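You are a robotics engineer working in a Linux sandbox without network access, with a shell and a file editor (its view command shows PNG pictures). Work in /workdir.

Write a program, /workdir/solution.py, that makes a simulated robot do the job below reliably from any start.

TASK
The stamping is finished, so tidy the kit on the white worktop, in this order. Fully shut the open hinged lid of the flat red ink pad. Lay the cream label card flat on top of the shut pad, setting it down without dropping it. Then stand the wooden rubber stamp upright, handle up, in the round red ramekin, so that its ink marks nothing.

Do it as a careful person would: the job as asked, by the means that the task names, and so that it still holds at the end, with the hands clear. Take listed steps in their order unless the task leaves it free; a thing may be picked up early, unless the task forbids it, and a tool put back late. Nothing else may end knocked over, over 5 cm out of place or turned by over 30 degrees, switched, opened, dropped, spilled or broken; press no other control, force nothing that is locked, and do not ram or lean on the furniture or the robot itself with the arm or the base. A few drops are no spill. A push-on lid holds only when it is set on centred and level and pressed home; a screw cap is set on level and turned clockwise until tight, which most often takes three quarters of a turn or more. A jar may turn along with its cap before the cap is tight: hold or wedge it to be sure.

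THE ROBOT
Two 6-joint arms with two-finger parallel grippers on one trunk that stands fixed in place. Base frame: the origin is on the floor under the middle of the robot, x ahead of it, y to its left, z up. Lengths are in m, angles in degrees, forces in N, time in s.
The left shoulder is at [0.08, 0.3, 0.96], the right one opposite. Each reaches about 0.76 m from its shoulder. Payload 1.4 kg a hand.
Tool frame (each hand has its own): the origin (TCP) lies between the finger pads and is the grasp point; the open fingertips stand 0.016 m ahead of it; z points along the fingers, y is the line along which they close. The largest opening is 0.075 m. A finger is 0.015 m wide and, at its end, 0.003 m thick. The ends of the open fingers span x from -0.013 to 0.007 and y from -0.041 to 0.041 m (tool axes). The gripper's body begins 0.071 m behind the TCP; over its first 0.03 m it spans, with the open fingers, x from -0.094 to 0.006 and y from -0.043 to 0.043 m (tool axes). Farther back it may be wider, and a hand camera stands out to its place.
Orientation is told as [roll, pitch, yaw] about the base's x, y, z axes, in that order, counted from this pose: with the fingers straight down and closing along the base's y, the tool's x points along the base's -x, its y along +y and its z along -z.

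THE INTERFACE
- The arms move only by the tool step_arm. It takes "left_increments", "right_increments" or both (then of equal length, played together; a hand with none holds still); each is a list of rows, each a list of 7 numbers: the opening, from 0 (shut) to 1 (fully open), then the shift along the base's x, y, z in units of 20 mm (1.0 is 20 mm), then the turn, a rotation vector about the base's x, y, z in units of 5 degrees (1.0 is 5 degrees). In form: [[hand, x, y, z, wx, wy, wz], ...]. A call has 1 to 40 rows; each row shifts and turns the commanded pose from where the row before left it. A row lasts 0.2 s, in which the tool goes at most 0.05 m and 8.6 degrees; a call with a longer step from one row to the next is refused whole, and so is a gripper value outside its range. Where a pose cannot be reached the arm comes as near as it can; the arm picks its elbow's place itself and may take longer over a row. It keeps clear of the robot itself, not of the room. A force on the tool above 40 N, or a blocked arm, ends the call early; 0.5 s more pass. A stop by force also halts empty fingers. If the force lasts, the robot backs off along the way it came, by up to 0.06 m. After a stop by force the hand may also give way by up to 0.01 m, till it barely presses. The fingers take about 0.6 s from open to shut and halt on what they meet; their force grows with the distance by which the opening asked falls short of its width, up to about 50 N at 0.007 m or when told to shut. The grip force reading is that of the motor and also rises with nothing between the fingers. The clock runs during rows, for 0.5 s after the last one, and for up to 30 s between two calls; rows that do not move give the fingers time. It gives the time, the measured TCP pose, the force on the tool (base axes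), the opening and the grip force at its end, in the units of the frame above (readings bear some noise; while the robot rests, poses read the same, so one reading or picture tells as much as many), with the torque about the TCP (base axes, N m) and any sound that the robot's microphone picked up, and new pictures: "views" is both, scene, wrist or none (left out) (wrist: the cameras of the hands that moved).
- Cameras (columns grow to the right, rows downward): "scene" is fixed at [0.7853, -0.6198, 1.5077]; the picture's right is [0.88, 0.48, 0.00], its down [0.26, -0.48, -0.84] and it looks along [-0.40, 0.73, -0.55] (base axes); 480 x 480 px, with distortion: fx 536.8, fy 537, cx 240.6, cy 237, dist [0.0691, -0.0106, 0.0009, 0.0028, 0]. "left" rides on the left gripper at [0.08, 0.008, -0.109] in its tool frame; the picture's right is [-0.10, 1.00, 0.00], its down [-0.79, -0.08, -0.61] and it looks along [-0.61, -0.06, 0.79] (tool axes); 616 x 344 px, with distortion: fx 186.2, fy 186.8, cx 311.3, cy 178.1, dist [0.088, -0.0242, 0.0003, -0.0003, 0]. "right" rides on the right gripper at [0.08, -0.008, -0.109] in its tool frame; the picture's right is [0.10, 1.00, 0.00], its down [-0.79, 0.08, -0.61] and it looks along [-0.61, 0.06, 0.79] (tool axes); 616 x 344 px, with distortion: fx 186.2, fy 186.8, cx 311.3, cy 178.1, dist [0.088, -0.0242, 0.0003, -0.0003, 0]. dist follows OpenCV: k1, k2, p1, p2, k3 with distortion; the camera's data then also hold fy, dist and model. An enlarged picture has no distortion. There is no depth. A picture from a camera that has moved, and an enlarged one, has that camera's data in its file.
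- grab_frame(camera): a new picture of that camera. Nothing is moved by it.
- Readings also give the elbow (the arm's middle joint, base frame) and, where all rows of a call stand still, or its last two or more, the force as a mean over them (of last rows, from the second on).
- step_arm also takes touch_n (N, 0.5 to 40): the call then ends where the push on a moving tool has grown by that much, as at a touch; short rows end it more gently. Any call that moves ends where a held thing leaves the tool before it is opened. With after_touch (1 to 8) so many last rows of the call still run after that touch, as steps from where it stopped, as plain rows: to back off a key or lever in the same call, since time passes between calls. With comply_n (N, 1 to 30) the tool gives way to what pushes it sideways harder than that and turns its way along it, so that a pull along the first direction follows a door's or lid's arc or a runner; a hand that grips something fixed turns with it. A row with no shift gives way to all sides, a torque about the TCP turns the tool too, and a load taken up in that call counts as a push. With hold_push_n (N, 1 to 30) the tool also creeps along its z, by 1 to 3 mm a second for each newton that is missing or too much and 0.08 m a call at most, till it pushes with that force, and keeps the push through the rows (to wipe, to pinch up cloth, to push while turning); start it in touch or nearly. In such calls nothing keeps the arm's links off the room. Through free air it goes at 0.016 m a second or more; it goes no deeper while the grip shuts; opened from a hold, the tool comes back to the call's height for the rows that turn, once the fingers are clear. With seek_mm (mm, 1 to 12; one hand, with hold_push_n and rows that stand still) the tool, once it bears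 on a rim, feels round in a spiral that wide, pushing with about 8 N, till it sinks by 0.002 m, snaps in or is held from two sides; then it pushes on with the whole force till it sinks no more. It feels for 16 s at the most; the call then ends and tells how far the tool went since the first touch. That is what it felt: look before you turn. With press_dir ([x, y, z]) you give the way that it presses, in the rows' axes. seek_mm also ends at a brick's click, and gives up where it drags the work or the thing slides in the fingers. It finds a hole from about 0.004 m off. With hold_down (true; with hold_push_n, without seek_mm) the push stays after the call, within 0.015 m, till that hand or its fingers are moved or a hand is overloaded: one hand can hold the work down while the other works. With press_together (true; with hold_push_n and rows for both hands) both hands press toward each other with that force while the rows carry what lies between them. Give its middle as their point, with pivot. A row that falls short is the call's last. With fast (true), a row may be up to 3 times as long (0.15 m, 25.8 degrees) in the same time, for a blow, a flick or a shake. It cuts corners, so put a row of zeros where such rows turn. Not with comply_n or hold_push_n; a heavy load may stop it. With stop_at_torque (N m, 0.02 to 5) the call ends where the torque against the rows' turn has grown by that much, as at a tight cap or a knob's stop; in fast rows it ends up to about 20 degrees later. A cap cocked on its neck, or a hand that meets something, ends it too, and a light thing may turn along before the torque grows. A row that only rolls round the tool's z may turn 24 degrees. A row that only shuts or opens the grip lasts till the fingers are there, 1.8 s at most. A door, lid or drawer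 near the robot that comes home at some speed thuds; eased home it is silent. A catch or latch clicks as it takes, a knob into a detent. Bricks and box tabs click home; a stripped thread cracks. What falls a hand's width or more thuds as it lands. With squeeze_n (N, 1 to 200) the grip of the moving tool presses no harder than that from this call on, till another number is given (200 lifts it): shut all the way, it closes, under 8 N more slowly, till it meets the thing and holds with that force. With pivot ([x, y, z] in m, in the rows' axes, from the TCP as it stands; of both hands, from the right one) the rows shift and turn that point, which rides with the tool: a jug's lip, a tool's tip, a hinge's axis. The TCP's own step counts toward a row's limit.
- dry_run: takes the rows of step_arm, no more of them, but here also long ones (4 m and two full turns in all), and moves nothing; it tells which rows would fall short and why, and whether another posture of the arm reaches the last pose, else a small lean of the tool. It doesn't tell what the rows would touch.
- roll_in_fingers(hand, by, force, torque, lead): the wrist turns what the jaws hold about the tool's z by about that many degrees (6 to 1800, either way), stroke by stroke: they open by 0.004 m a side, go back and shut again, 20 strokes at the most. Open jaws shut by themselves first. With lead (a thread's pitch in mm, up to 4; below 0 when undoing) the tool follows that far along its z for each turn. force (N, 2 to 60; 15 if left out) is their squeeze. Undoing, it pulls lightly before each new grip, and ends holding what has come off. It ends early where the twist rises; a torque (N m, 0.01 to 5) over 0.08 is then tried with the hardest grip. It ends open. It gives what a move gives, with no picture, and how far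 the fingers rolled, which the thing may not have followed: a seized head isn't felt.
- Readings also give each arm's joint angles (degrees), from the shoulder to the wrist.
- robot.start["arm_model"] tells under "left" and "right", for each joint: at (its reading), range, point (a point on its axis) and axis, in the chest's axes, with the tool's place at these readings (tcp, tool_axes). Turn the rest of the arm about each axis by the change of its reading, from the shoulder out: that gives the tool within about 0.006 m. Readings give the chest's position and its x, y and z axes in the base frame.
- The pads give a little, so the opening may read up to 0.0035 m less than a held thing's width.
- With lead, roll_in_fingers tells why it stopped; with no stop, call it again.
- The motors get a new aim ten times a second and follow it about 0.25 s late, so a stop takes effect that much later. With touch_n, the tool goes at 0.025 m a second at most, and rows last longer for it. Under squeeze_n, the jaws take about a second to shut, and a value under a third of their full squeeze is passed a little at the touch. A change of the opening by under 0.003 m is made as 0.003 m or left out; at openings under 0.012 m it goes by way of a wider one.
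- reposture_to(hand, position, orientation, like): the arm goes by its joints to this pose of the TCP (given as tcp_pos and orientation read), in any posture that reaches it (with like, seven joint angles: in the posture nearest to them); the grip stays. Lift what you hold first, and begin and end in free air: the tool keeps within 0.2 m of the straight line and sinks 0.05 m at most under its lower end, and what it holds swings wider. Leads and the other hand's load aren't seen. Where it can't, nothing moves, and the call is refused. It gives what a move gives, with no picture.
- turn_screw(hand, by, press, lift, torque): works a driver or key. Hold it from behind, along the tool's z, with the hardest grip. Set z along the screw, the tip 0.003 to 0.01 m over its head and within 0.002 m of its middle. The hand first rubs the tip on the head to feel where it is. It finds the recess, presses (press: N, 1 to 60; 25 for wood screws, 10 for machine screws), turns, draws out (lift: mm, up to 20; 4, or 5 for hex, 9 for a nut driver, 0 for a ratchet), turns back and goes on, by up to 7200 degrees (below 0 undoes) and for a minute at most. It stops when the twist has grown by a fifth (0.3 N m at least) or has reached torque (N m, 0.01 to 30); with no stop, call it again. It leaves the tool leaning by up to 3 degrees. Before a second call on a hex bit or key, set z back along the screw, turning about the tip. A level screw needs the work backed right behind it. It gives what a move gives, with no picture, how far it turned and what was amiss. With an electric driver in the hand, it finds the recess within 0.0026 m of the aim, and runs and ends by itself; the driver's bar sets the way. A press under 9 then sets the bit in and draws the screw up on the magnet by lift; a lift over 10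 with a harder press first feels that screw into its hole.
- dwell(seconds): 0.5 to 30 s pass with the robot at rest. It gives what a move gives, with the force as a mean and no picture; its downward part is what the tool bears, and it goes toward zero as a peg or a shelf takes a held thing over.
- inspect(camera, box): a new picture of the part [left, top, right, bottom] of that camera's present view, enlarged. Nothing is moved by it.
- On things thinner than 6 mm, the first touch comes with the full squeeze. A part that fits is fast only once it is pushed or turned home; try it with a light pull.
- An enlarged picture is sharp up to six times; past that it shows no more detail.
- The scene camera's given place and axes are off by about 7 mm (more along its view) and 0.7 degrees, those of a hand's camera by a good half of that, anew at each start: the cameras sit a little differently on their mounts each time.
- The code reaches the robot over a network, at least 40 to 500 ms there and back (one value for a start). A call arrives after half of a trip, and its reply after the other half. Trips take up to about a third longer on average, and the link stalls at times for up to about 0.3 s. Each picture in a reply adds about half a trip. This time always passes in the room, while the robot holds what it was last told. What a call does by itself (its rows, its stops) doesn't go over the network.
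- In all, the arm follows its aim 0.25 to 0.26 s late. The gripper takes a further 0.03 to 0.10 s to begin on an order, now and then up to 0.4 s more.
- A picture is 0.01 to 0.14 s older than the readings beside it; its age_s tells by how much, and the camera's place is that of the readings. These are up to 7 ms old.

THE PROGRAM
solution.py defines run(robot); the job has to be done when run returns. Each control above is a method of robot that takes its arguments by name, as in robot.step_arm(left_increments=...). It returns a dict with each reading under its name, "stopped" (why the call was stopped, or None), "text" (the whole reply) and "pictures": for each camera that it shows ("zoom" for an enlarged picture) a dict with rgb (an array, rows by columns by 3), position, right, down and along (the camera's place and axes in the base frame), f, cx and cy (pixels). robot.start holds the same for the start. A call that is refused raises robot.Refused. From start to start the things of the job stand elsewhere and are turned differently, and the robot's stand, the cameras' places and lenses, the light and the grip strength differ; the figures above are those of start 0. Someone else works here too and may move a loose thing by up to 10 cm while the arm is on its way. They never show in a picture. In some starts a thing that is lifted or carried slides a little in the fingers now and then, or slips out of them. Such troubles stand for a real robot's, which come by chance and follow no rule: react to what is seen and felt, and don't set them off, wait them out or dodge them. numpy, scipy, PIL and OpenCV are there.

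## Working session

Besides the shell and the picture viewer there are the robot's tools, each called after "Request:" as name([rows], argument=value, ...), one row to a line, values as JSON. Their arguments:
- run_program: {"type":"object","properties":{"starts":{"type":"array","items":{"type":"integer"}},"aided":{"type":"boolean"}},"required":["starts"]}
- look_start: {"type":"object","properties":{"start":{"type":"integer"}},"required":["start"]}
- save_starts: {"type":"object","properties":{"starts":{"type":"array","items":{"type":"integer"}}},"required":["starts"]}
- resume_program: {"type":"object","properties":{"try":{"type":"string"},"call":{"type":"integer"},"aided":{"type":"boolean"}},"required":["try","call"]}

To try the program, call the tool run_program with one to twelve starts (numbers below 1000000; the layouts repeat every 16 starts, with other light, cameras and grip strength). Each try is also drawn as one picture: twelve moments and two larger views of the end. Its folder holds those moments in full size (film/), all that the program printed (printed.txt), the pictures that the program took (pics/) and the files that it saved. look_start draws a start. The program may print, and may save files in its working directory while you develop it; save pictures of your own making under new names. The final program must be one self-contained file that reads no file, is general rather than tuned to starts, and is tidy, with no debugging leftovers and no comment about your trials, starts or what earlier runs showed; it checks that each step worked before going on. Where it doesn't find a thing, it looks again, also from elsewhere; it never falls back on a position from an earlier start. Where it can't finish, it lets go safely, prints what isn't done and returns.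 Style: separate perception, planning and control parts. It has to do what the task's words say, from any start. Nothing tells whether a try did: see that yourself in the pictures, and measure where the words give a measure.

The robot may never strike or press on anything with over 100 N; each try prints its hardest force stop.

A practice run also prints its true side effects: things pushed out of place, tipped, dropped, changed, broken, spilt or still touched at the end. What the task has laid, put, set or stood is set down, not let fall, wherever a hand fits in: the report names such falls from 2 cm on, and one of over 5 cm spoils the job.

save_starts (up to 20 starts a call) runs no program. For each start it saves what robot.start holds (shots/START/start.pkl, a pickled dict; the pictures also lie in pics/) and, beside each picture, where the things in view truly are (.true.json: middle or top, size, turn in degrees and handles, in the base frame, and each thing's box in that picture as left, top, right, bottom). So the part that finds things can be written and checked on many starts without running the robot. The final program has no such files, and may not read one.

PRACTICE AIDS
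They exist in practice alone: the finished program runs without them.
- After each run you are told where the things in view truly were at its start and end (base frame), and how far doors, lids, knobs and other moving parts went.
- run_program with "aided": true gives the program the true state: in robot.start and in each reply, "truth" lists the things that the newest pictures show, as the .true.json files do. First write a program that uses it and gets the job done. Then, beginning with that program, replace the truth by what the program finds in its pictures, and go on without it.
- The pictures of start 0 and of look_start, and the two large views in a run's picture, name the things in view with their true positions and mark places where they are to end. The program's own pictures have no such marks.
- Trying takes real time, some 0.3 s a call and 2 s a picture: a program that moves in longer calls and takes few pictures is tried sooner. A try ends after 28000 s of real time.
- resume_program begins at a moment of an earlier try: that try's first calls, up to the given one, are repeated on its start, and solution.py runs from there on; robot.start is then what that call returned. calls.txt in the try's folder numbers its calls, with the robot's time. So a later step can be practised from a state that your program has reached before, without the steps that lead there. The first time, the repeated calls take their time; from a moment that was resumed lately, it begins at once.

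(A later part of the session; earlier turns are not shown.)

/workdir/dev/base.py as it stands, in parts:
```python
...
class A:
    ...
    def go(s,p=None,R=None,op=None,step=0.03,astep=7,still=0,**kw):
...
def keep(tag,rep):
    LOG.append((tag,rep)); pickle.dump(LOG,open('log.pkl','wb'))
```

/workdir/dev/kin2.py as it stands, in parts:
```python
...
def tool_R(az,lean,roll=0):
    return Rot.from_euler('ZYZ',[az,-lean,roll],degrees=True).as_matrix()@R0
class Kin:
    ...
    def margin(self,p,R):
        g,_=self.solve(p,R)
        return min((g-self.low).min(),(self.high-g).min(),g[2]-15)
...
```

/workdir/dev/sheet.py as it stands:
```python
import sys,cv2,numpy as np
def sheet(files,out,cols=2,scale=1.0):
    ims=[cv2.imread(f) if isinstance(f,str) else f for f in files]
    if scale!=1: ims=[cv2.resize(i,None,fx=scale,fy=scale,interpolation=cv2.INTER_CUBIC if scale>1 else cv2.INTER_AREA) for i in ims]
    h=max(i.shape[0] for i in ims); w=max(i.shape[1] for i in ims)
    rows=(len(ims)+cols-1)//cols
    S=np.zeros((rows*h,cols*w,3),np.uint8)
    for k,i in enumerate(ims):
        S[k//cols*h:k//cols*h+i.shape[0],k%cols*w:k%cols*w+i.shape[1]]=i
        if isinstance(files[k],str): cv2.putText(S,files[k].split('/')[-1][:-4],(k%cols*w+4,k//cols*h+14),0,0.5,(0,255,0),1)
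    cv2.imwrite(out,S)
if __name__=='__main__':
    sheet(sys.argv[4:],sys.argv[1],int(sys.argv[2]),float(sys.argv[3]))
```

View /workdir/pics/a.png

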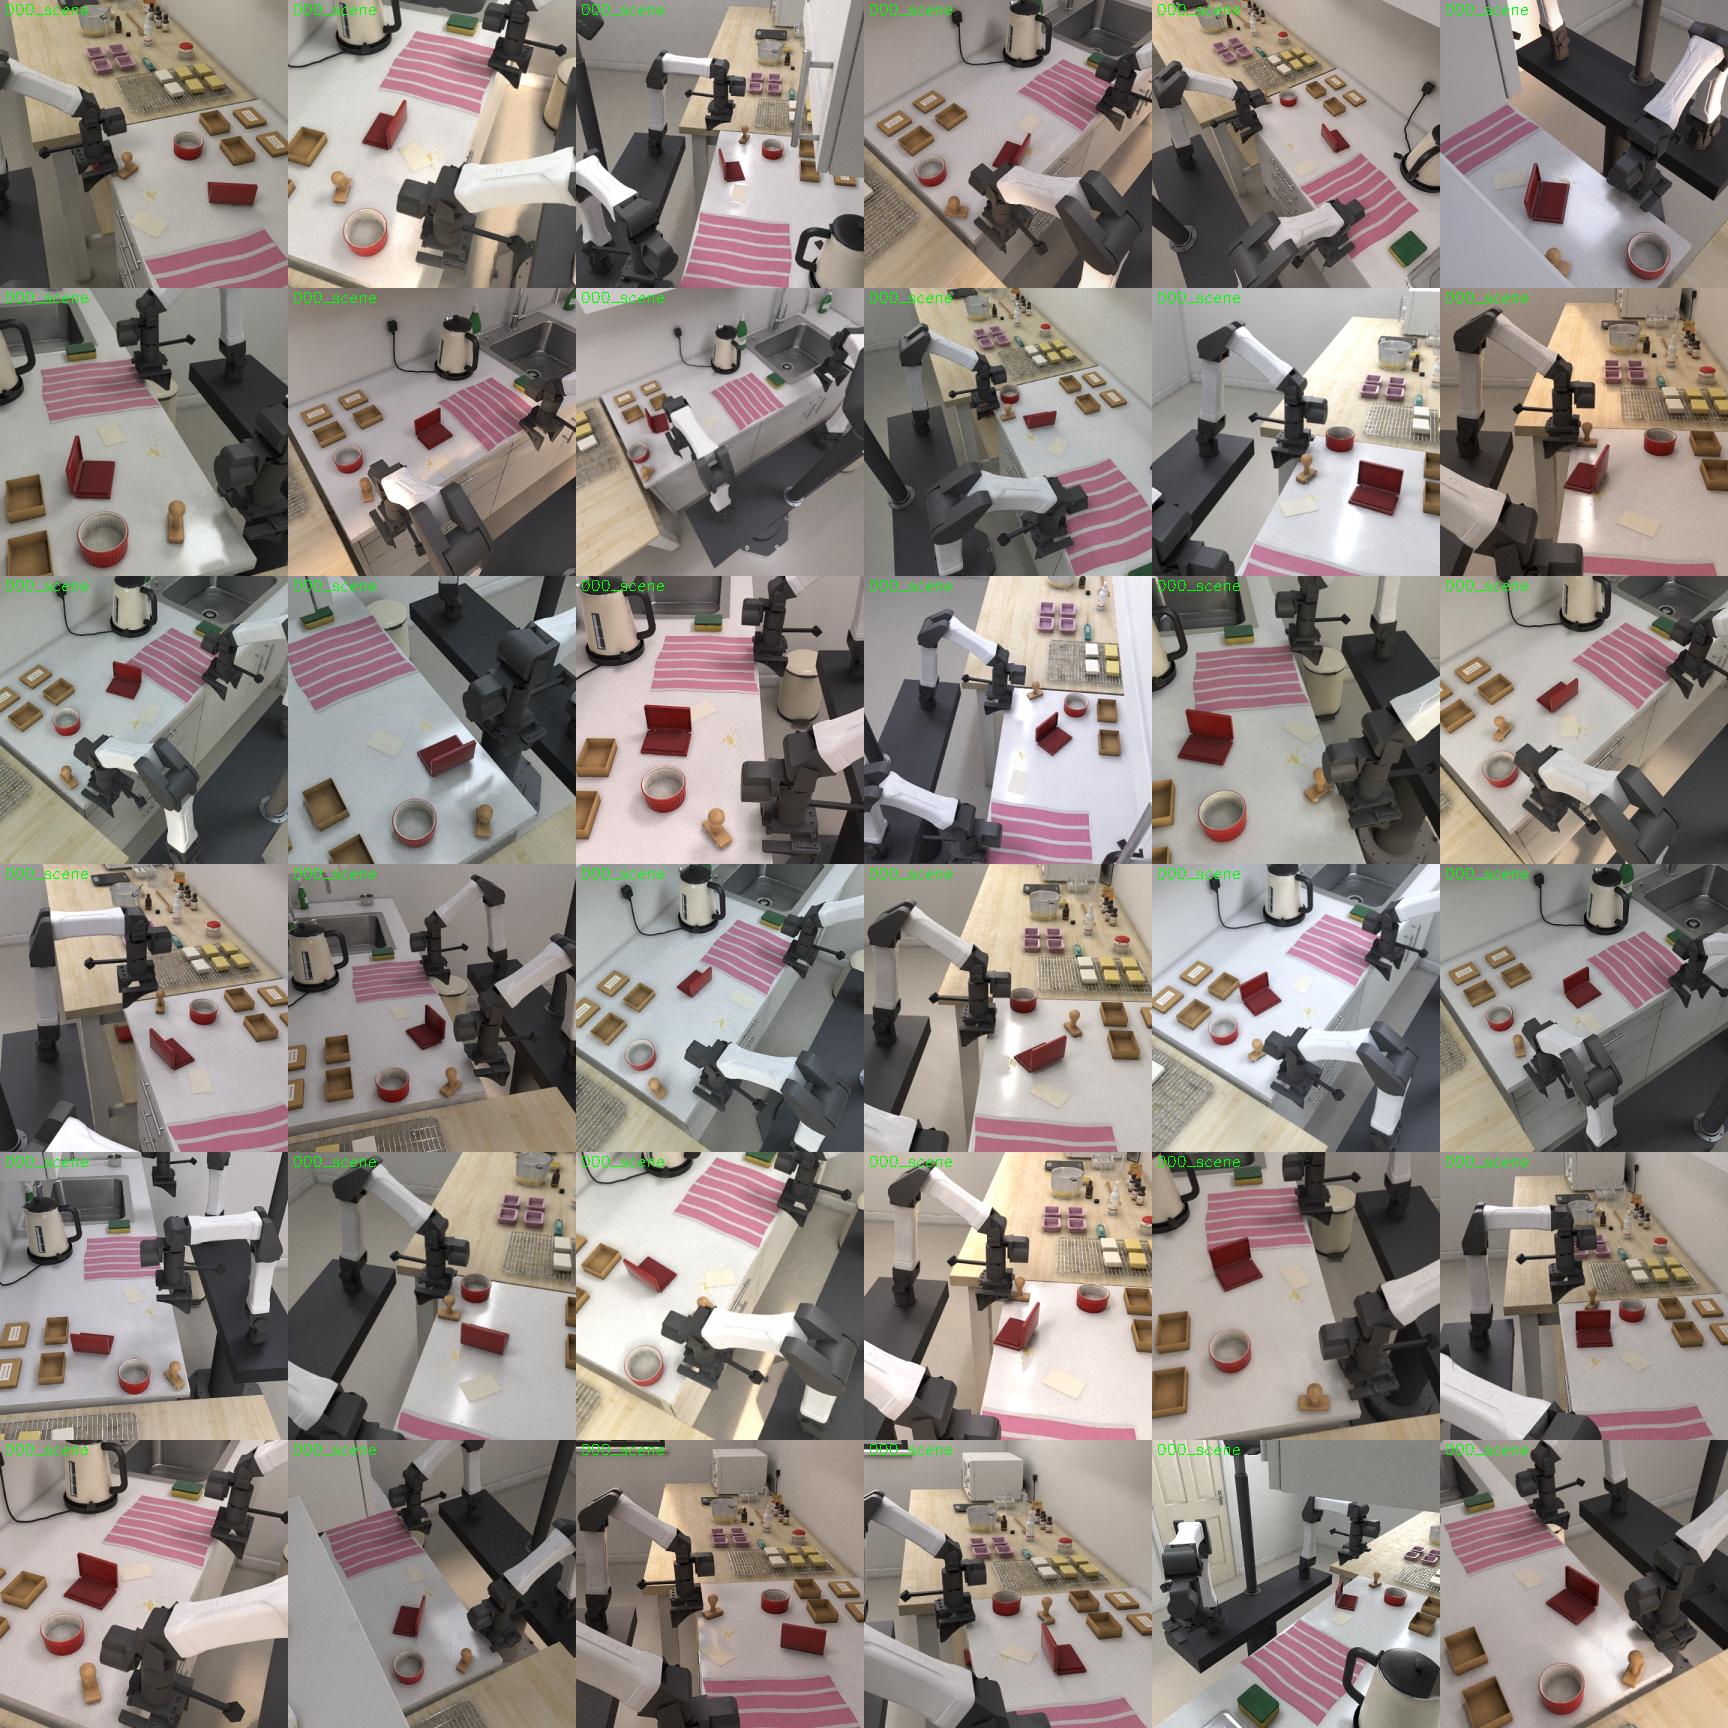

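```bash
cd /workdir; cat >> dev/base.py <<'EOF'
def project(pic,P):
    d=np.atleast_2d(P)-pic['position']; z=d@pic['along']
    return np.c_[pic['cx']+pic['f']*(d@pic['right'])/z,pic['cy']+pic['f']*(d@pic['down'])/z]
TR={}
def truth(rep):
    for t in rep.get('truth',[]): TR[t['name']]=t
    return TR
EOF
cat dev/base.py dev/kin2.py > solution.py; cat >> solution.py <<'EOF'
def run(robot):
    L=A(robot,'left'); Rr=A(robot,'right')
    ch=np.array(robot.start['chest position'])
    K={h:Kin(robot.start['arm_model'][h],ch) for h in ['left','right']}
    keep('start',robot.start); T=truth(robot.start)
    L.go([0.28,0.3,1.02]); Rr.go([0.28,-0.3,1.02])
    L.go([0.25,0.45,1.12],tool_R(40,40)); Rr.go([0.25,-0.45,1.12],tool_R(-40,40))
    r=robot.grab_frame(camera='scene'); keep('scene',r); truth(r); pic=r['pictures']['scene']
    for n in ['ink pad','label card','rubber stamp','ramekin']:
        if n not in T: continue
        u,v=project(pic,np.array(T[n]['centre'])+[0,0,0.025*(n=='ink pad')])[0]
        h=55
        u=np.clip(u,h,480-h); v=np.clip(v,h,480-h)
        keep('zoom '+n,robot.inspect(camera='scene',box=[int(u-h),int(v-h),int(u+h),int(v+h)]))
    def visit(a,poses):
        for p,o in poses:
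            m=K[a.h].margin(np.array(p),tool_R(*o))
            if m<2: print('skip',p,o,m); continue
            keep(a.h,a.go(p,tool_R(*o),still=2,views='wrist')); truth(a.last)
    visit(L,[([0.32,0.23,1.13],(-15,30,0)),([0.32,0.3,1.08],(0,20,0)),([0.40,0.25,1.08],(-10,30,0)),([0.45,0.2,1.08],(-15,40,0)),([0.40,0.25,1.08],(-10,30,0)),([0.36,0.15,1.06],(-25,25,0)),
       ([0.45,0.15,1.1],(-25,45,-45)),([0.45,0.1,1.1],(-30,50,-90)),([0.38,0.05,1.05],(0,80,-90)),([0.42,0.2,1.08],(-15,35,0)),([0.45,0.2,1.1],(-25,45,45)),([0.45,0.15,1.1],(-35,50,90)),([0.38,0.05,1.05],(-20,80,90)),([0.32,0.23,1.13],(-15,30,0))])
    L.go([0.25,0.45,1.12],tool_R(40,40))
    visit(Rr,[([0.25,-0.11,1.13],(45,30,0)),([0.33,-0.03,1.08],(45,30,0)),([0.42,0.03,1.08],(40,45,0)),([0.33,-0.03,1.08],(45,30,0)),([0.42,0.03,1.1],(40,50,45)),([0.42,0.05,1.1],(30,55,90)),([0.38,0.03,1.05],(0,80,90)),([0.38,0.03,1.05],(20,80,90)),([0.42,0.03,1.08],(40,45,0)),
       ([0.42,0.05,1.1],(45,55,-45)),([0.42,0.1,1.1],(55,60,-90)),([0.38,0.03,1.05],(25,80,-90)),([0.25,-0.11,1.13],(45,30,0))])
EOF
```

```text
(no output)
```

Request:
run_program(starts=[1,6,11,13], aided=true)

```text
start 1: the program ran to its end; ended at 83 s after 37 calls; force stops 0; side effects: none; picture: runs/006_start1/film.png
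truly, at the start (base frame, m): ink pad lid middle [0.558, 0.06, 0.955], turned to 92.2 degrees (shut 0.0, open 180.0); label card middle [0.497, 0.108, 0.911], turned -42.0 degrees; ink pad middle [0.601, 0.06, 0.917], turned 90.0 degrees; rubber stamp middle [0.615, 0.262, 0.949], turned -77.0 degrees; ramekin middle [0.512, 0.344, 0.933], turned -7.0 degrees; dish cloth middle [0.536, -0.231, 0.911], its own corners [[0.381, -0.072, 0.911], [0.378, -0.375, 0.911], [0.682, -0.383, 0.911], [0.684, -0.081, 0.911]], 100% lying open; sponge middle [0.54, -0.445, 0.926]; top drawer middle [0.624, 0.067, 0.786], slid to 0.0 (shut 0.0, open 0.475)
truly, at the end (base frame, m): ink pad lid middle [0.558, 0.06, 0.955], turned to 92.2 degrees (shut 0.0, open 180.0); label card middle [0.497, 0.108, 0.911], turned -42.0 degrees; ink pad middle [0.601, 0.06, 0.917], turned 90.0 degrees; rubber stamp middle [0.615, 0.262, 0.949], turned -77.0 degrees; ramekin middle [0.512, 0.344, 0.933], turned -7.0 degrees; dish cloth middle [0.536, -0.231, 0.911], its own corners [[0.381, -0.072, 0.911], [0.378, -0.375, 0.911], [0.682, -0.383, 0.911], [0.684, -0.081, 0.911]], 100% lying open
truly, parts that move: ink pad lid turns from 0 (shut) to 180 (open) degrees: 92.2 at the start, 92.2 to 92.2 on the way, 92.2 at the end; top drawer slides from 0 (shut) to 475 (open) mm: 0 at the start, 0 to 0 on the way, 0 at the end; kettle switch turns from 0 (shut) to 14 (open) degrees: 0 at the start, 0 to 0 on the way, 0 at the end
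1  0.2306 1.1285] [-0.7, -30.0, -14.6] F [-2.2, 0.7, -4.1] w 0.075 q [14.4, -9.4, 0.0, 79.9, 79.4, 89.2, -0.2] None
left cmd [0.25 0.45 1.12] [ -0. -40.  40.] got [0.2493 0.4504 1.1217] [0.0, -40.1, 39.9] F [1.0, -1.0, 2.1] w 0.075 q [-37.8, -25.2, 0.0, 96.6, 68.5, 91.3, 1.6] None
right cmd [ 0.25 -0.11  1.13] [  0. -30.  45.] got [ 0.2493 -0.1135  1.1281] [-0.2, -29.8, 44.6] F [-0.9, -2.3, -3.3] w 0.075 q [44.7, -10.1, 0.0, 80.6, 79.8, 90.3, 0.1] None
right cmd [ 0.33 -0.03  1.08] [  0. -30.  45.] got [ 0.3284 -0.0333  1.0786] [-0.2, -29.8, 44.7] F [-2.7, -3.3, -3.3] w 0.075 q [44.9, 8.8, 0.0, 74.5, 66.9, 90.4, 0.2] None
right cmd [0.42 0.03 1.08] [  0. -45.  40.] got [0.4178 0.0288 1.0805] [-0.2, -44.7, 40.5] F [-1.8, -0.8, -0.5] w 0.075 q [43.1, 19.2, 0.0, 67.7, 48.4, 92.0, 1.8] None
right cmd [ 0.33 -0.03  1.08] [  0. -30.  45.] got [ 0.334  -0.0283  1.0779] [-0.1, -30.0, 44.4] F [2.2, 1.4, 0.8] w 0.075 q [44.8, 10.3, 0.0, 72.9, 66.7, 90.3, 0.3] None
right cmd [0.42 0.03 1.1 ] [-40.1 -32.8  97.3] got [0.4201 0.0276 1.1047] [-40.1, -33.4, 97.0] F [-0.6, 0.8, 1.2] w 0.075 q [47.5, 13.5, 0.0, 75.2, 41.3, 95.7, -39.7] None
right cmd [0.42 0.05 1.1 ] [-55.   0. 120.] got [0.4218 0.0506 1.0976] [-54.3, -0.5, 120.0] F [1.1, 2.9, 2.5] w 0.075 q [55.1, 13.5, 0.0, 84.8, 30.1, 109.9, -74.3] None
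right cmd [0.38 0.03 1.05] [-80.   0.  90.] got [0.3811 0.0303 1.0552] [-79.6, -0.2, 90.5] F [-0.9, -1.0, 2.3] w 0.075 q [67.1, 18.4, 0.0, 107.3, -10.9, 154.5, -67.1] None
right cmd [0.38 0.03 1.05] [-80.   0. 110.] got [0.3804 0.0321 1.0488] [-79.9, 0.2, 109.8] F [0.5, 3.4, 0.2] w 0.075 q [64.6, 9.0, 0.0, 124.4, -29.2, 134.0, -80.2] None
right cmd [0.42 0.03 1.08] [  0. -45.  40.] got [0.4197 0.0297 1.0823] [-1.0, -45.4, 41.2] F [-3.9, -3.7, -2.5] w 0.075 q [43.2, 19.1, 0.0, 67.8, 47.7, 92.5, 1.4] None
right cmd [0.42 0.05 1.1 ] [ 45.3 -35.4 -15.2] got [0.4221 0.0513 1.096 ] [44.1, -35.6, -14.2] F [3.8, 2.2, 3.0] w 0.075 q [39.5, 13.5, 0.0, 79.9, 32.5, 85.7, 41.0] None
right cmd [0.42 0.1  1.1 ] [ 60.   0. -35.] got [0.4213 0.098  1.1068] [60.2, -0.9, -35.2] F [-0.5, -0.2, 1.3] w 0.075 q [39.2, 15.1, 0.0, 85.7, 19.9, 76.9, 81.4] None
right cmd [0.38 0.03 1.05] [ 80.  -0. -65.] got [0.3826 0.0318 1.049 ] [79.6, -0.4, -65.0] F [3.2, 3.1, -0.2] w 0.075 q [49.2, -3.1, 0.0, 137.7, -33.2, 113.8, 94.2] None
right cmd [ 0.25 -0.11  1.13] [  0. -30.  45.] got [ 0.2498 -0.1103  1.1301] [0.3, -30.4, 44.7] F [-1.4, -1.7, -3.5] w 0.075 q [44.8, -9.8, 0.0, 80.0, 79.5, 89.7, 0.1] None

start 6: the program ran to its end; ended at 82 s after 37 calls; force stops 0; side effects: none; picture: runs/006_start6/film.png
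truly, at the start (base frame, m): ink pad lid middle [0.653, 0.092, 0.955], turned to 92.2 degrees (shut 0.0, open 180.0); label card middle [0.544, -0.044, 0.911], turned 97.0 degrees; ink pad middle [0.613, 0.106, 0.917], turned -109.0 degrees; rubber stamp middle [0.495, 0.283, 0.949], turned -109.0 degrees; ramekin middle [0.632, 0.28, 0.933], turned -79.0 degrees; dish cloth middle [0.536, -0.281, 0.911], its own corners [[0.381, -0.122, 0.911], [0.378, -0.425, 0.911], [0.682, -0.433, 0.911], [0.684, -0.131, 0.911]], 100% lying open; sponge middle [0.54, -0.495, 0.926]; top drawer middle [0.624, 0.017, 0.786], slid to 0.0 (shut 0.0, open 0.475)
truly, at the end (base frame, m): ink pad lid middle [0.653, 0.092, 0.955], turned to 92.2 degrees (shut 0.0, open 180.0); label card middle [0.544, -0.044, 0.911], turned 97.0 degrees; ink pad middle [0.613, 0.106, 0.917], turned -109.0 degrees; rubber stamp middle [0.495, 0.283, 0.949], turned -109.0 degrees; ramekin middle [0.632, 0.28, 0.933], turned -79.0 degrees; dish cloth middle [0.536, -0.281, 0.911], its own corners [[0.381, -0.122, 0.911], [0.378, -0.425, 0.911], [0.682, -0.433, 0.911], [0.684, -0.131, 0.911]], 100% lying open
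truly, parts that move: ink pad lid turns from 0 (shut) to 180 (open) degrees: 92.2 at the start, 92.2 to 92.2 on the way, 92.2 at the end; top drawer slides from 0 (shut) to 475 (open) mm: 0 at the start, 0 to 0 on the way, 0 at the end; second drawer slides from 0 (shut) to 475 (open) mm: 0 at the start, 0 to 0 on the way, 0 at the end
.3209 0.232  1.1262] [-0.3, -30.1, -14.9] F [-1.0, 2.3, -3.2] w 0.075 q [14.4, -9.8, 0.0, 80.9, 78.9, 89.4, -0.5] None
left cmd [0.25 0.45 1.12] [ -0. -40.  40.] got [0.2506 0.4511 1.1215] [0.3, -40.1, 39.9] F [1.6, -1.6, 3.3] w 0.075 q [-37.5, -25.0, 0.0, 96.6, 68.3, 91.9, 1.9] None
right cmd [ 0.25 -0.11  1.13] [  0. -30.  45.] got [ 0.2504 -0.1119  1.1287] [0.0, -30.3, 44.4] F [-1.9, -2.5, -4.4] w 0.075 q [44.7, -10.1, 0.0, 80.5, 79.3, 90.2, 0.3] None
right cmd [ 0.33 -0.03  1.08] [  0. -30.  45.] got [ 0.3285 -0.0333  1.0802] [-0.1, -30.0, 45.1] F [-2.1, -3.9, -1.4] w 0.075 q [44.8, 8.9, 0.0, 74.1, 67.0, 90.0, -0.2] None
right cmd [0.42 0.03 1.08] [  0. -45.  40.] got [0.4164 0.028  1.0809] [-0.3, -44.9, 41.1] F [-4.0, -2.8, -2.9] w 0.075 q [43.1, 18.7, 0.0, 68.4, 48.1, 91.7, 1.4] None
right cmd [ 0.33 -0.03  1.08] [  0. -30.  45.] got [ 0.3338 -0.028   1.0786] [-0.1, -29.9, 44.4] F [2.9, 2.9, 3.4] w 0.075 q [44.9, 10.5, 0.0, 72.6, 67.0, 90.4, 0.4] None
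right cmd [0.42 0.03 1.1 ] [-40.1 -32.8  97.3] got [0.4202 0.0279 1.103 ] [-40.3, -33.2, 97.1] F [0.9, 0.3, 2.0] w 0.075 q [47.6, 13.4, 0.0, 75.7, 40.8, 95.9, -39.7] None
right cmd [0.42 0.05 1.1 ] [-55.   0. 120.] got [0.422  0.0511 1.0965] [-54.2, 0.0, 120.2] F [1.2, 0.9, 1.5] w 0.075 q [55.2, 13.6, 0.0, 84.8, 30.1, 110.1, -74.7] None
right cmd [0.38 0.03 1.05] [-80.   0.  90.] got [0.3818 0.0309 1.0556] [-79.8, -0.3, 90.1] F [-0.7, 0.1, 2.2] w 0.075 q [67.1, 18.8, 0.0, 106.8, -10.9, 154.9, -67.1] None
right cmd [0.38 0.03 1.05] [-80.   0. 110.] got [0.3797 0.0322 1.0485] [-79.8, 0.5, 109.9] F [0.0, 3.9, -0.5] w 0.075 q [64.7, 9.0, 0.0, 124.5, -29.3, 134.0, -80.5] None
right cmd [0.42 0.03 1.08] [  0. -45.  40.] got [0.4204 0.0291 1.083 ] [-0.8, -45.4, 41.0] F [-4.0, -2.6, -3.1] w 0.075 q [43.1, 19.2, 0.0, 67.5, 47.9, 92.4, 1.5] None
right cmd [0.42 0.05 1.1 ] [ 45.3 -35.4 -15.2] got [0.4208 0.0518 1.0974] [44.3, -35.3, -14.3] F [4.6, 4.0, 3.7] w 0.075 q [39.5, 13.4, 0.0, 79.8, 32.7, 85.4, 41.3] None
right cmd [0.42 0.1  1.1 ] [ 60.   0. -35.] got [0.4214 0.0995 1.1089] [60.5, -0.8, -35.0] F [0.5, 0.3, 1.7] w 0.075 q [39.3, 15.2, 0.0, 85.4, 19.8, 76.7, 81.5] None
right cmd [0.38 0.03 1.05] [ 80.  -0. -65.] got [0.3811 0.0321 1.0474] [79.6, -0.6, -64.8] F [2.6, 2.7, -0.2] w 0.075 q [49.3, -3.0, 0.0, 138.1, -33.7, 113.8, 94.0] None
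right cmd [ 0.25 -0.11  1.13] [  0. -30.  45.] got [ 0.2508 -0.1114  1.1311] [0.4, -30.0, 44.6] F [-1.7, -2.4, -4.2] w 0.075 q [44.4, -9.4, 0.0, 79.3, 80.1, 89.4, -0.2] None

start 11: the program ran to its end; ended at 76 s after 37 calls; force stops 0; side effects: none; picture: runs/006_start11/film.png
truly, at the start (base frame, m): ink pad lid middle [0.467, 0.101, 0.955], turned to 92.2 degrees (shut 0.0, open 180.0); label card middle [0.551, -0.039, 0.911], turned 153.0 degrees; ink pad middle [0.426, 0.114, 0.917], turned -106.0 degrees; rubber stamp middle [0.423, 0.277, 0.949], turned 176.0 degrees; ramekin middle [0.631, 0.271, 0.933], turned -73.0 degrees; dish cloth middle [0.536, -0.281, 0.911], its own corners [[0.381, -0.122, 0.911], [0.378, -0.425, 0.911], [0.682, -0.433, 0.911], [0.684, -0.131, 0.911]], 100% lying open; sponge middle [0.54, -0.495, 0.926]; top drawer middle [0.624, 0.017, 0.786], slid to 0.0 (shut 0.0, open 0.475)
truly, at the end (base frame, m): ink pad lid middle [0.467, 0.101, 0.955], turned to 92.2 degrees (shut 0.0, open 180.0); label card middle [0.551, -0.039, 0.911], turned 153.0 degrees; ink pad middle [0.426, 0.114, 0.917], turned -106.0 degrees; rubber stamp middle [0.423, 0.277, 0.949], turned 176.0 degrees; ramekin middle [0.631, 0.271, 0.933], turned -73.0 degrees; dish cloth middle [0.536, -0.281, 0.911], its own corners [[0.381, -0.122, 0.911], [0.378, -0.425, 0.911], [0.682, -0.433, 0.911], [0.684, -0.131, 0.911]], 100% lying open
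truly, parts that move: ink pad lid turns from 0 (shut) to 180 (open) degrees: 92.2 at the start, 92.2 to 92.2 on the way, 92.2 at the end; top drawer slides from 0 (shut) to 475 (open) mm: 0 at the start, 0 to 0 on the way, 0 at the end
] [-0.5, -29.8, -14.6] F [-2.5, 0.9, -3.1] w 0.0751 q [14.2, -9.3, 0.0, 79.8, 79.6, 89.3, -0.3] None
left cmd [0.25 0.45 1.12] [ -0. -40.  40.] got [0.2468 0.4518 1.1222] [0.3, -40.0, 39.6] F [0.3, -2.3, 1.0] w 0.0751 q [-38.7, -25.3, 0.0, 96.5, 68.7, 90.8, 0.6] None
right cmd [ 0.25 -0.11  1.13] [  0. -30.  45.] got [ 0.2471 -0.1128  1.1271] [-0.3, -29.8, 44.7] F [-1.5, -2.1, -2.8] w 0.0751 q [45.3, -10.4, 0.0, 81.0, 79.6, 90.6, 0.5] None
right cmd [ 0.33 -0.03  1.08] [  0. -30.  45.] got [ 0.3278 -0.0336  1.0795] [-0.4, -29.9, 44.9] F [-2.3, -3.2, -2.2] w 0.0751 q [45.0, 8.7, 0.0, 74.5, 66.9, 90.4, 0.1] None
right cmd [0.42 0.03 1.08] [  0. -45.  40.] got [0.4166 0.0293 1.0806] [-0.1, -44.6, 40.4] F [-4.1, -2.7, -3.2] w 0.0751 q [43.3, 19.3, 0.0, 67.6, 48.6, 92.1, 2.0] None
right cmd [ 0.33 -0.03  1.08] [  0. -30.  45.] got [ 0.3341 -0.027   1.0783] [-0.3, -30.3, 44.6] F [3.2, 3.1, 1.9] w 0.0751 q [45.1, 10.3, 0.0, 73.0, 66.4, 90.6, 0.4] None
right cmd [0.42 0.03 1.1 ] [-40.1 -32.8  97.3] got [0.4193 0.0288 1.1037] [-40.2, -33.3, 97.0] F [-2.6, -1.7, -0.7] w 0.0751 q [47.8, 13.5, 0.0, 75.3, 41.1, 95.9, -39.6] None
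right cmd [0.42 0.05 1.1 ] [-55.   0. 120.] got [0.4208 0.0515 1.0972] [-54.2, 0.0, 120.1] F [1.6, 2.1, 1.3] w 0.0751 q [55.4, 13.6, 0.0, 84.7, 30.2, 110.3, -74.5] None
right cmd [0.38 0.03 1.05] [-80.   0.  90.] got [0.3814 0.0315 1.0557] [-79.9, -0.6, 90.1] F [-0.6, -0.7, 1.8] w 0.0751 q [67.2, 18.8, 0.0, 106.8, -11.1, 155.0, -67.0] None
right cmd [0.38 0.03 1.05] [-80.   0. 110.] got [0.3803 0.0326 1.0488] [-79.9, 0.1, 109.7] F [0.7, 3.7, -0.3] w 0.0751 q [64.6, 9.2, 0.0, 124.3, -29.4, 134.0, -80.2] None
right cmd [0.42 0.03 1.08] [  0. -45.  40.] got [0.4193 0.0294 1.0828] [-0.8, -45.4, 40.8] F [-4.1, -3.0, -3.1] w 0.0751 q [43.2, 19.0, 0.0, 68.0, 47.7, 92.5, 1.7] None
right cmd [0.42 0.05 1.1 ] [ 45.3 -35.4 -15.2] got [0.4204 0.0519 1.0967] [43.9, -35.3, -14.1] F [3.3, 3.2, 1.9] w 0.0751 q [39.6, 13.5, 0.0, 79.6, 33.1, 85.6, 41.2] None
right cmd [0.42 0.1  1.1 ] [ 60.   0. -35.] got [0.4211 0.0985 1.1073] [60.2, -0.8, -35.3] F [0.3, -0.1, 2.4] w 0.0751 q [39.4, 15.0, 0.0, 85.7, 19.9, 77.2, 81.5] None
right cmd [0.38 0.03 1.05] [ 80.  -0. -65.] got [0.3811 0.0316 1.0476] [79.0, -0.5, -64.9] F [2.5, 3.0, 0.6] w 0.0751 q [49.3, -3.4, 0.0, 137.7, -32.4, 113.7, 94.4] None
right cmd [ 0.25 -0.11  1.13] [  0. -30.  45.] got [ 0.2494 -0.1103  1.1311] [0.3, -30.6, 44.8] F [-1.3, -2.4, -4.4] w 0.0751 q [44.9, -10.0, 0.0, 80.0, 79.5, 89.8, 0.1] None

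start 13: the program ran to its end; ended at 81 s after 37 calls; force stops 0; side effects: none; picture: runs/006_start13/film.png
truly, at the start (base frame, m): ink pad lid middle [0.425, 0.248, 0.955], turned to 92.2 degrees (shut 0.0, open 180.0); label card middle [0.525, 0.096, 0.911], turned 122.0 degrees; ink pad middle [0.422, 0.205, 0.917], turned -4.0 degrees; rubber stamp middle [0.445, 0.391, 0.949], turned 54.0 degrees; ramekin middle [0.57, 0.323, 0.933], turned -109.0 degrees; sponge middle [0.49, -0.445, 0.926]; dish cloth middle [0.486, -0.231, 0.911], its own corners [[0.331, -0.072, 0.911], [0.328, -0.375, 0.911], [0.632, -0.383, 0.911], [0.634, -0.081, 0.911]], 100% lying open; kraft soap box middle [0.71, 0.33, 0.926], turned -90.0 degrees; top drawer middle [0.574, 0.067, 0.786], slid to 0.0 (shut 0.0, open 0.475); kraft soap box middle [0.71, 0.18, 0.926], turned -90.0 degrees
truly, at the end (base frame, m): ink pad lid middle [0.425, 0.248, 0.955], turned to 92.2 degrees (shut 0.0, open 180.0); label card middle [0.525, 0.096, 0.911], turned 122.0 degrees; ink pad middle [0.422, 0.205, 0.917], turned -4.0 degrees; rubber stamp middle [0.445, 0.391, 0.949], turned 54.0 degrees; ramekin middle [0.57, 0.323, 0.933], turned -109.0 degrees; dish cloth middle [0.486, -0.231, 0.911], its own corners [[0.331, -0.072, 0.911], [0.328, -0.375, 0.911], [0.632, -0.383, 0.911], [0.634, -0.081, 0.911]], 100% lying open
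truly, parts that move: ink pad lid turns from 0 (shut) to 180 (open) degrees: 92.2 at the start, 92.2 to 92.2 on the way, 92.2 at the end; top drawer slides from 0 (shut) to 475 (open) mm: 0 at the start, 0 to 0 on the way, 0 at the end; kettle switch turns from 0 (shut) to 14 (open) degrees: 0 at the start, 0 to 0 on the way, 0 at the end; second drawer slides from 0 (shut) to 475 (open) mm: 0 at the start, 0 to 0 on the way, 0 at the end
3222 0.2301 1.1287] [-0.5, -30.0, -14.9] F [-0.4, 0.5, -2.5] w 0.075 q [14.6, -9.1, 0.0, 79.7, 79.4, 89.4, -0.2] None
left cmd [0.25 0.45 1.12] [ -0. -40.  40.] got [0.2471 0.4512 1.1206] [0.1, -40.0, 40.2] F [-0.2, -1.4, 1.6] w 0.075 q [-38.2, -25.5, 0.0, 96.9, 68.5, 91.4, 1.5] None
right cmd [ 0.25 -0.11  1.13] [  0. -30.  45.] got [ 0.2486 -0.1111  1.1285] [-0.1, -29.7, 44.5] F [-1.1, -2.0, -3.3] w 0.075 q [45.2, -9.7, 0.0, 80.0, 80.0, 90.4, 0.6] None
right cmd [ 0.33 -0.03  1.08] [  0. -30.  45.] got [ 0.3282 -0.0311  1.0822] [-0.2, -29.4, 44.9] F [-3.0, -2.8, -4.1] w 0.075 q [45.1, 10.0, 0.0, 72.1, 68.5, 90.2, 0.2] None
right cmd [0.42 0.03 1.08] [  0. -45.  40.] got [0.414  0.0307 1.0821] [-0.1, -44.6, 40.9] F [-3.2, -4.1, -3.2] w 0.075 q [43.6, 19.1, 0.0, 67.4, 49.0, 92.0, 1.9] None
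right cmd [ 0.33 -0.03  1.08] [  0. -30.  45.] got [ 0.3337 -0.0301  1.0799] [-0.3, -30.1, 44.5] F [4.5, 2.6, 3.1] w 0.075 q [44.8, 10.1, 0.0, 72.7, 67.1, 90.4, 0.2] None
right cmd [0.42 0.03 1.1 ] [-40.1 -32.8  97.3] got [0.419  0.0285 1.1062] [-40.6, -33.2, 97.3] F [0.1, -1.6, 1.9] w 0.075 q [47.8, 13.3, 0.0, 75.2, 41.1, 96.1, -39.8] None
right cmd [0.42 0.05 1.1 ] [-55.   0. 120.] got [0.4221 0.0509 1.0976] [-54.2, -0.3, 120.0] F [2.8, 3.4, 1.5] w 0.075 q [55.2, 13.7, 0.0, 84.5, 30.3, 110.0, -74.5] None
right cmd [0.38 0.03 1.05] [-80.   0.  90.] got [0.3809 0.0305 1.0564] [-79.8, -0.5, 90.3] F [0.0, -0.7, 2.5] w 0.075 q [67.2, 18.5, 0.0, 107.0, -11.0, 154.8, -67.0] None
right cmd [0.38 0.03 1.05] [-80.   0. 110.] got [0.3795 0.0326 1.0478] [-79.9, 0.2, 109.9] F [0.3, 3.5, 0.1] w 0.075 q [64.7, 9.1, 0.0, 124.5, -29.6, 133.9, -80.3] None
right cmd [0.42 0.03 1.08] [  0. -45.  40.] got [0.419  0.0306 1.0833] [-0.9, -45.2, 41.0] F [-4.3, -3.3, -2.9] w 0.075 q [43.4, 19.5, 0.0, 67.0, 48.4, 92.6, 1.7] None
right cmd [0.42 0.05 1.1 ] [ 45.3 -35.4 -15.2] got [0.4213 0.0533 1.0962] [44.1, -35.4, -14.0] F [2.5, 3.2, 1.9] w 0.075 q [39.6, 13.8, 0.0, 79.5, 32.8, 85.6, 41.2] None
right cmd [0.42 0.1  1.1 ] [ 60.   0. -35.] got [0.4205 0.0981 1.1085] [60.2, -0.7, -35.1] F [-0.3, 0.4, 2.3] w 0.075 q [39.2, 15.0, 0.0, 85.5, 20.1, 76.7, 81.5] None
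right cmd [0.38 0.03 1.05] [ 80.  -0. -65.] got [0.3801 0.0318 1.0488] [79.4, -0.7, -64.8] F [3.3, 2.3, 0.4] w 0.075 q [49.4, -3.5, 0.0, 138.0, -32.9, 113.9, 94.0] None
right cmd [ 0.25 -0.11  1.13] [  0. -30.  45.] got [ 0.2499 -0.1116  1.1306] [0.1, -29.9, 45.0] F [0.8, -0.8, -0.3] w 0.075 q [44.7, -9.5, 0.0, 79.4, 80.2, 89.8, -0.3] None
```

```bash
cd /workdir; python3 dev/sheet.py pics/a.png 4 1 runs/006_start{1,6,11,13}/pics/*zoom.png
```

```text
(no output)
```

View /workdir/pics/a.png

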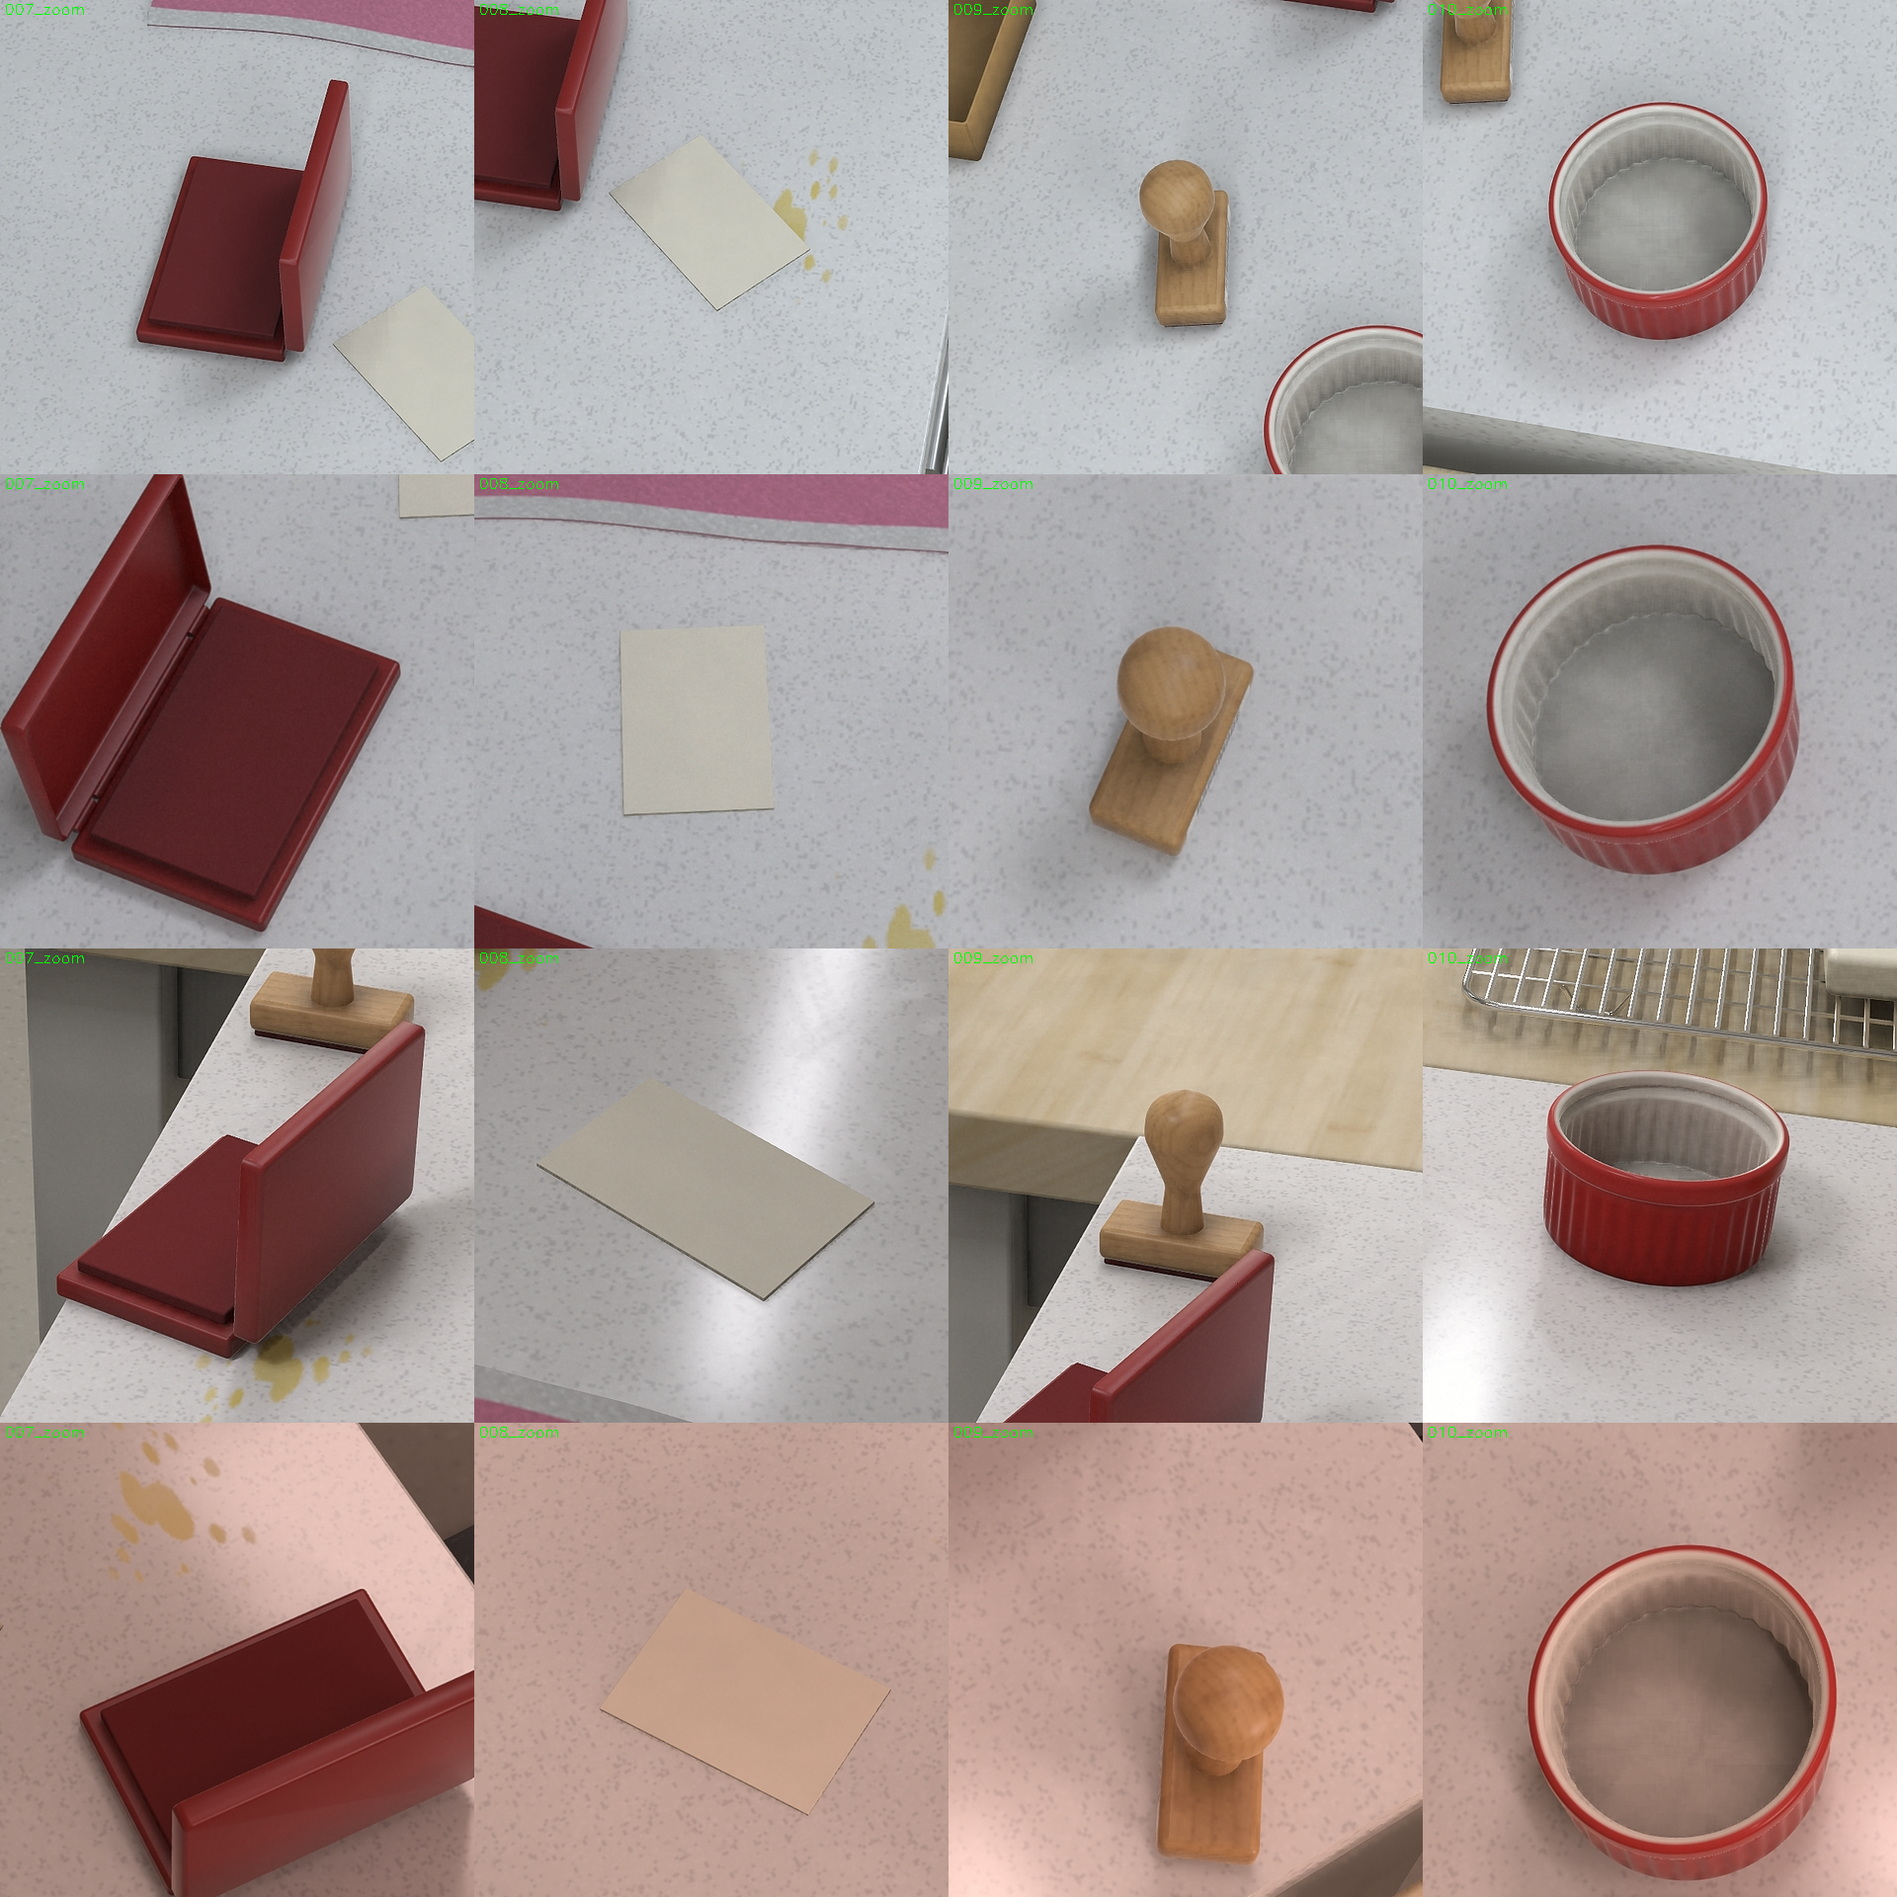

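```bash
cd /workdir; cat > dev/t3.py <<'EOF'
import pickle,cv2,numpy as np,sys
sys.path.insert(0,'dev'); from sheet import sheet
ims=[]
for s,idx in [(1,[6,13]),(6,[8,21]),(11,[6,20]),(13,[7,26])]:
    LOG=pickle.load(open(f'runs/006_start{s}/log.pkl','rb'))
    for i in idx:
        tag,rep=LOG[i]; rgb=rep['pictures'][tag]['rgb']
        L=np.log(cv2.GaussianBlur(rgb.astype(np.float32),(0,0),0.8)+8)
        y=L[...,1]-L[...,2]; r=L[...,0]-L[...,1]
        ims.append(rgb[...,::-1].copy())
        ims.append(cv2.applyColorMap(np.clip((y+0.15)*400,0,255).astype(np.uint8),cv2.COLORMAP_TURBO))
        ims.append(cv2.applyColorMap(np.clip((r+0.1)*300,0,255).astype(np.uint8),cv2.COLORMAP_TURBO))
sheet(ims,'pics/a.png',3,0.8)
EOF
python3 dev/t3.py
```

```text
(no output)
```

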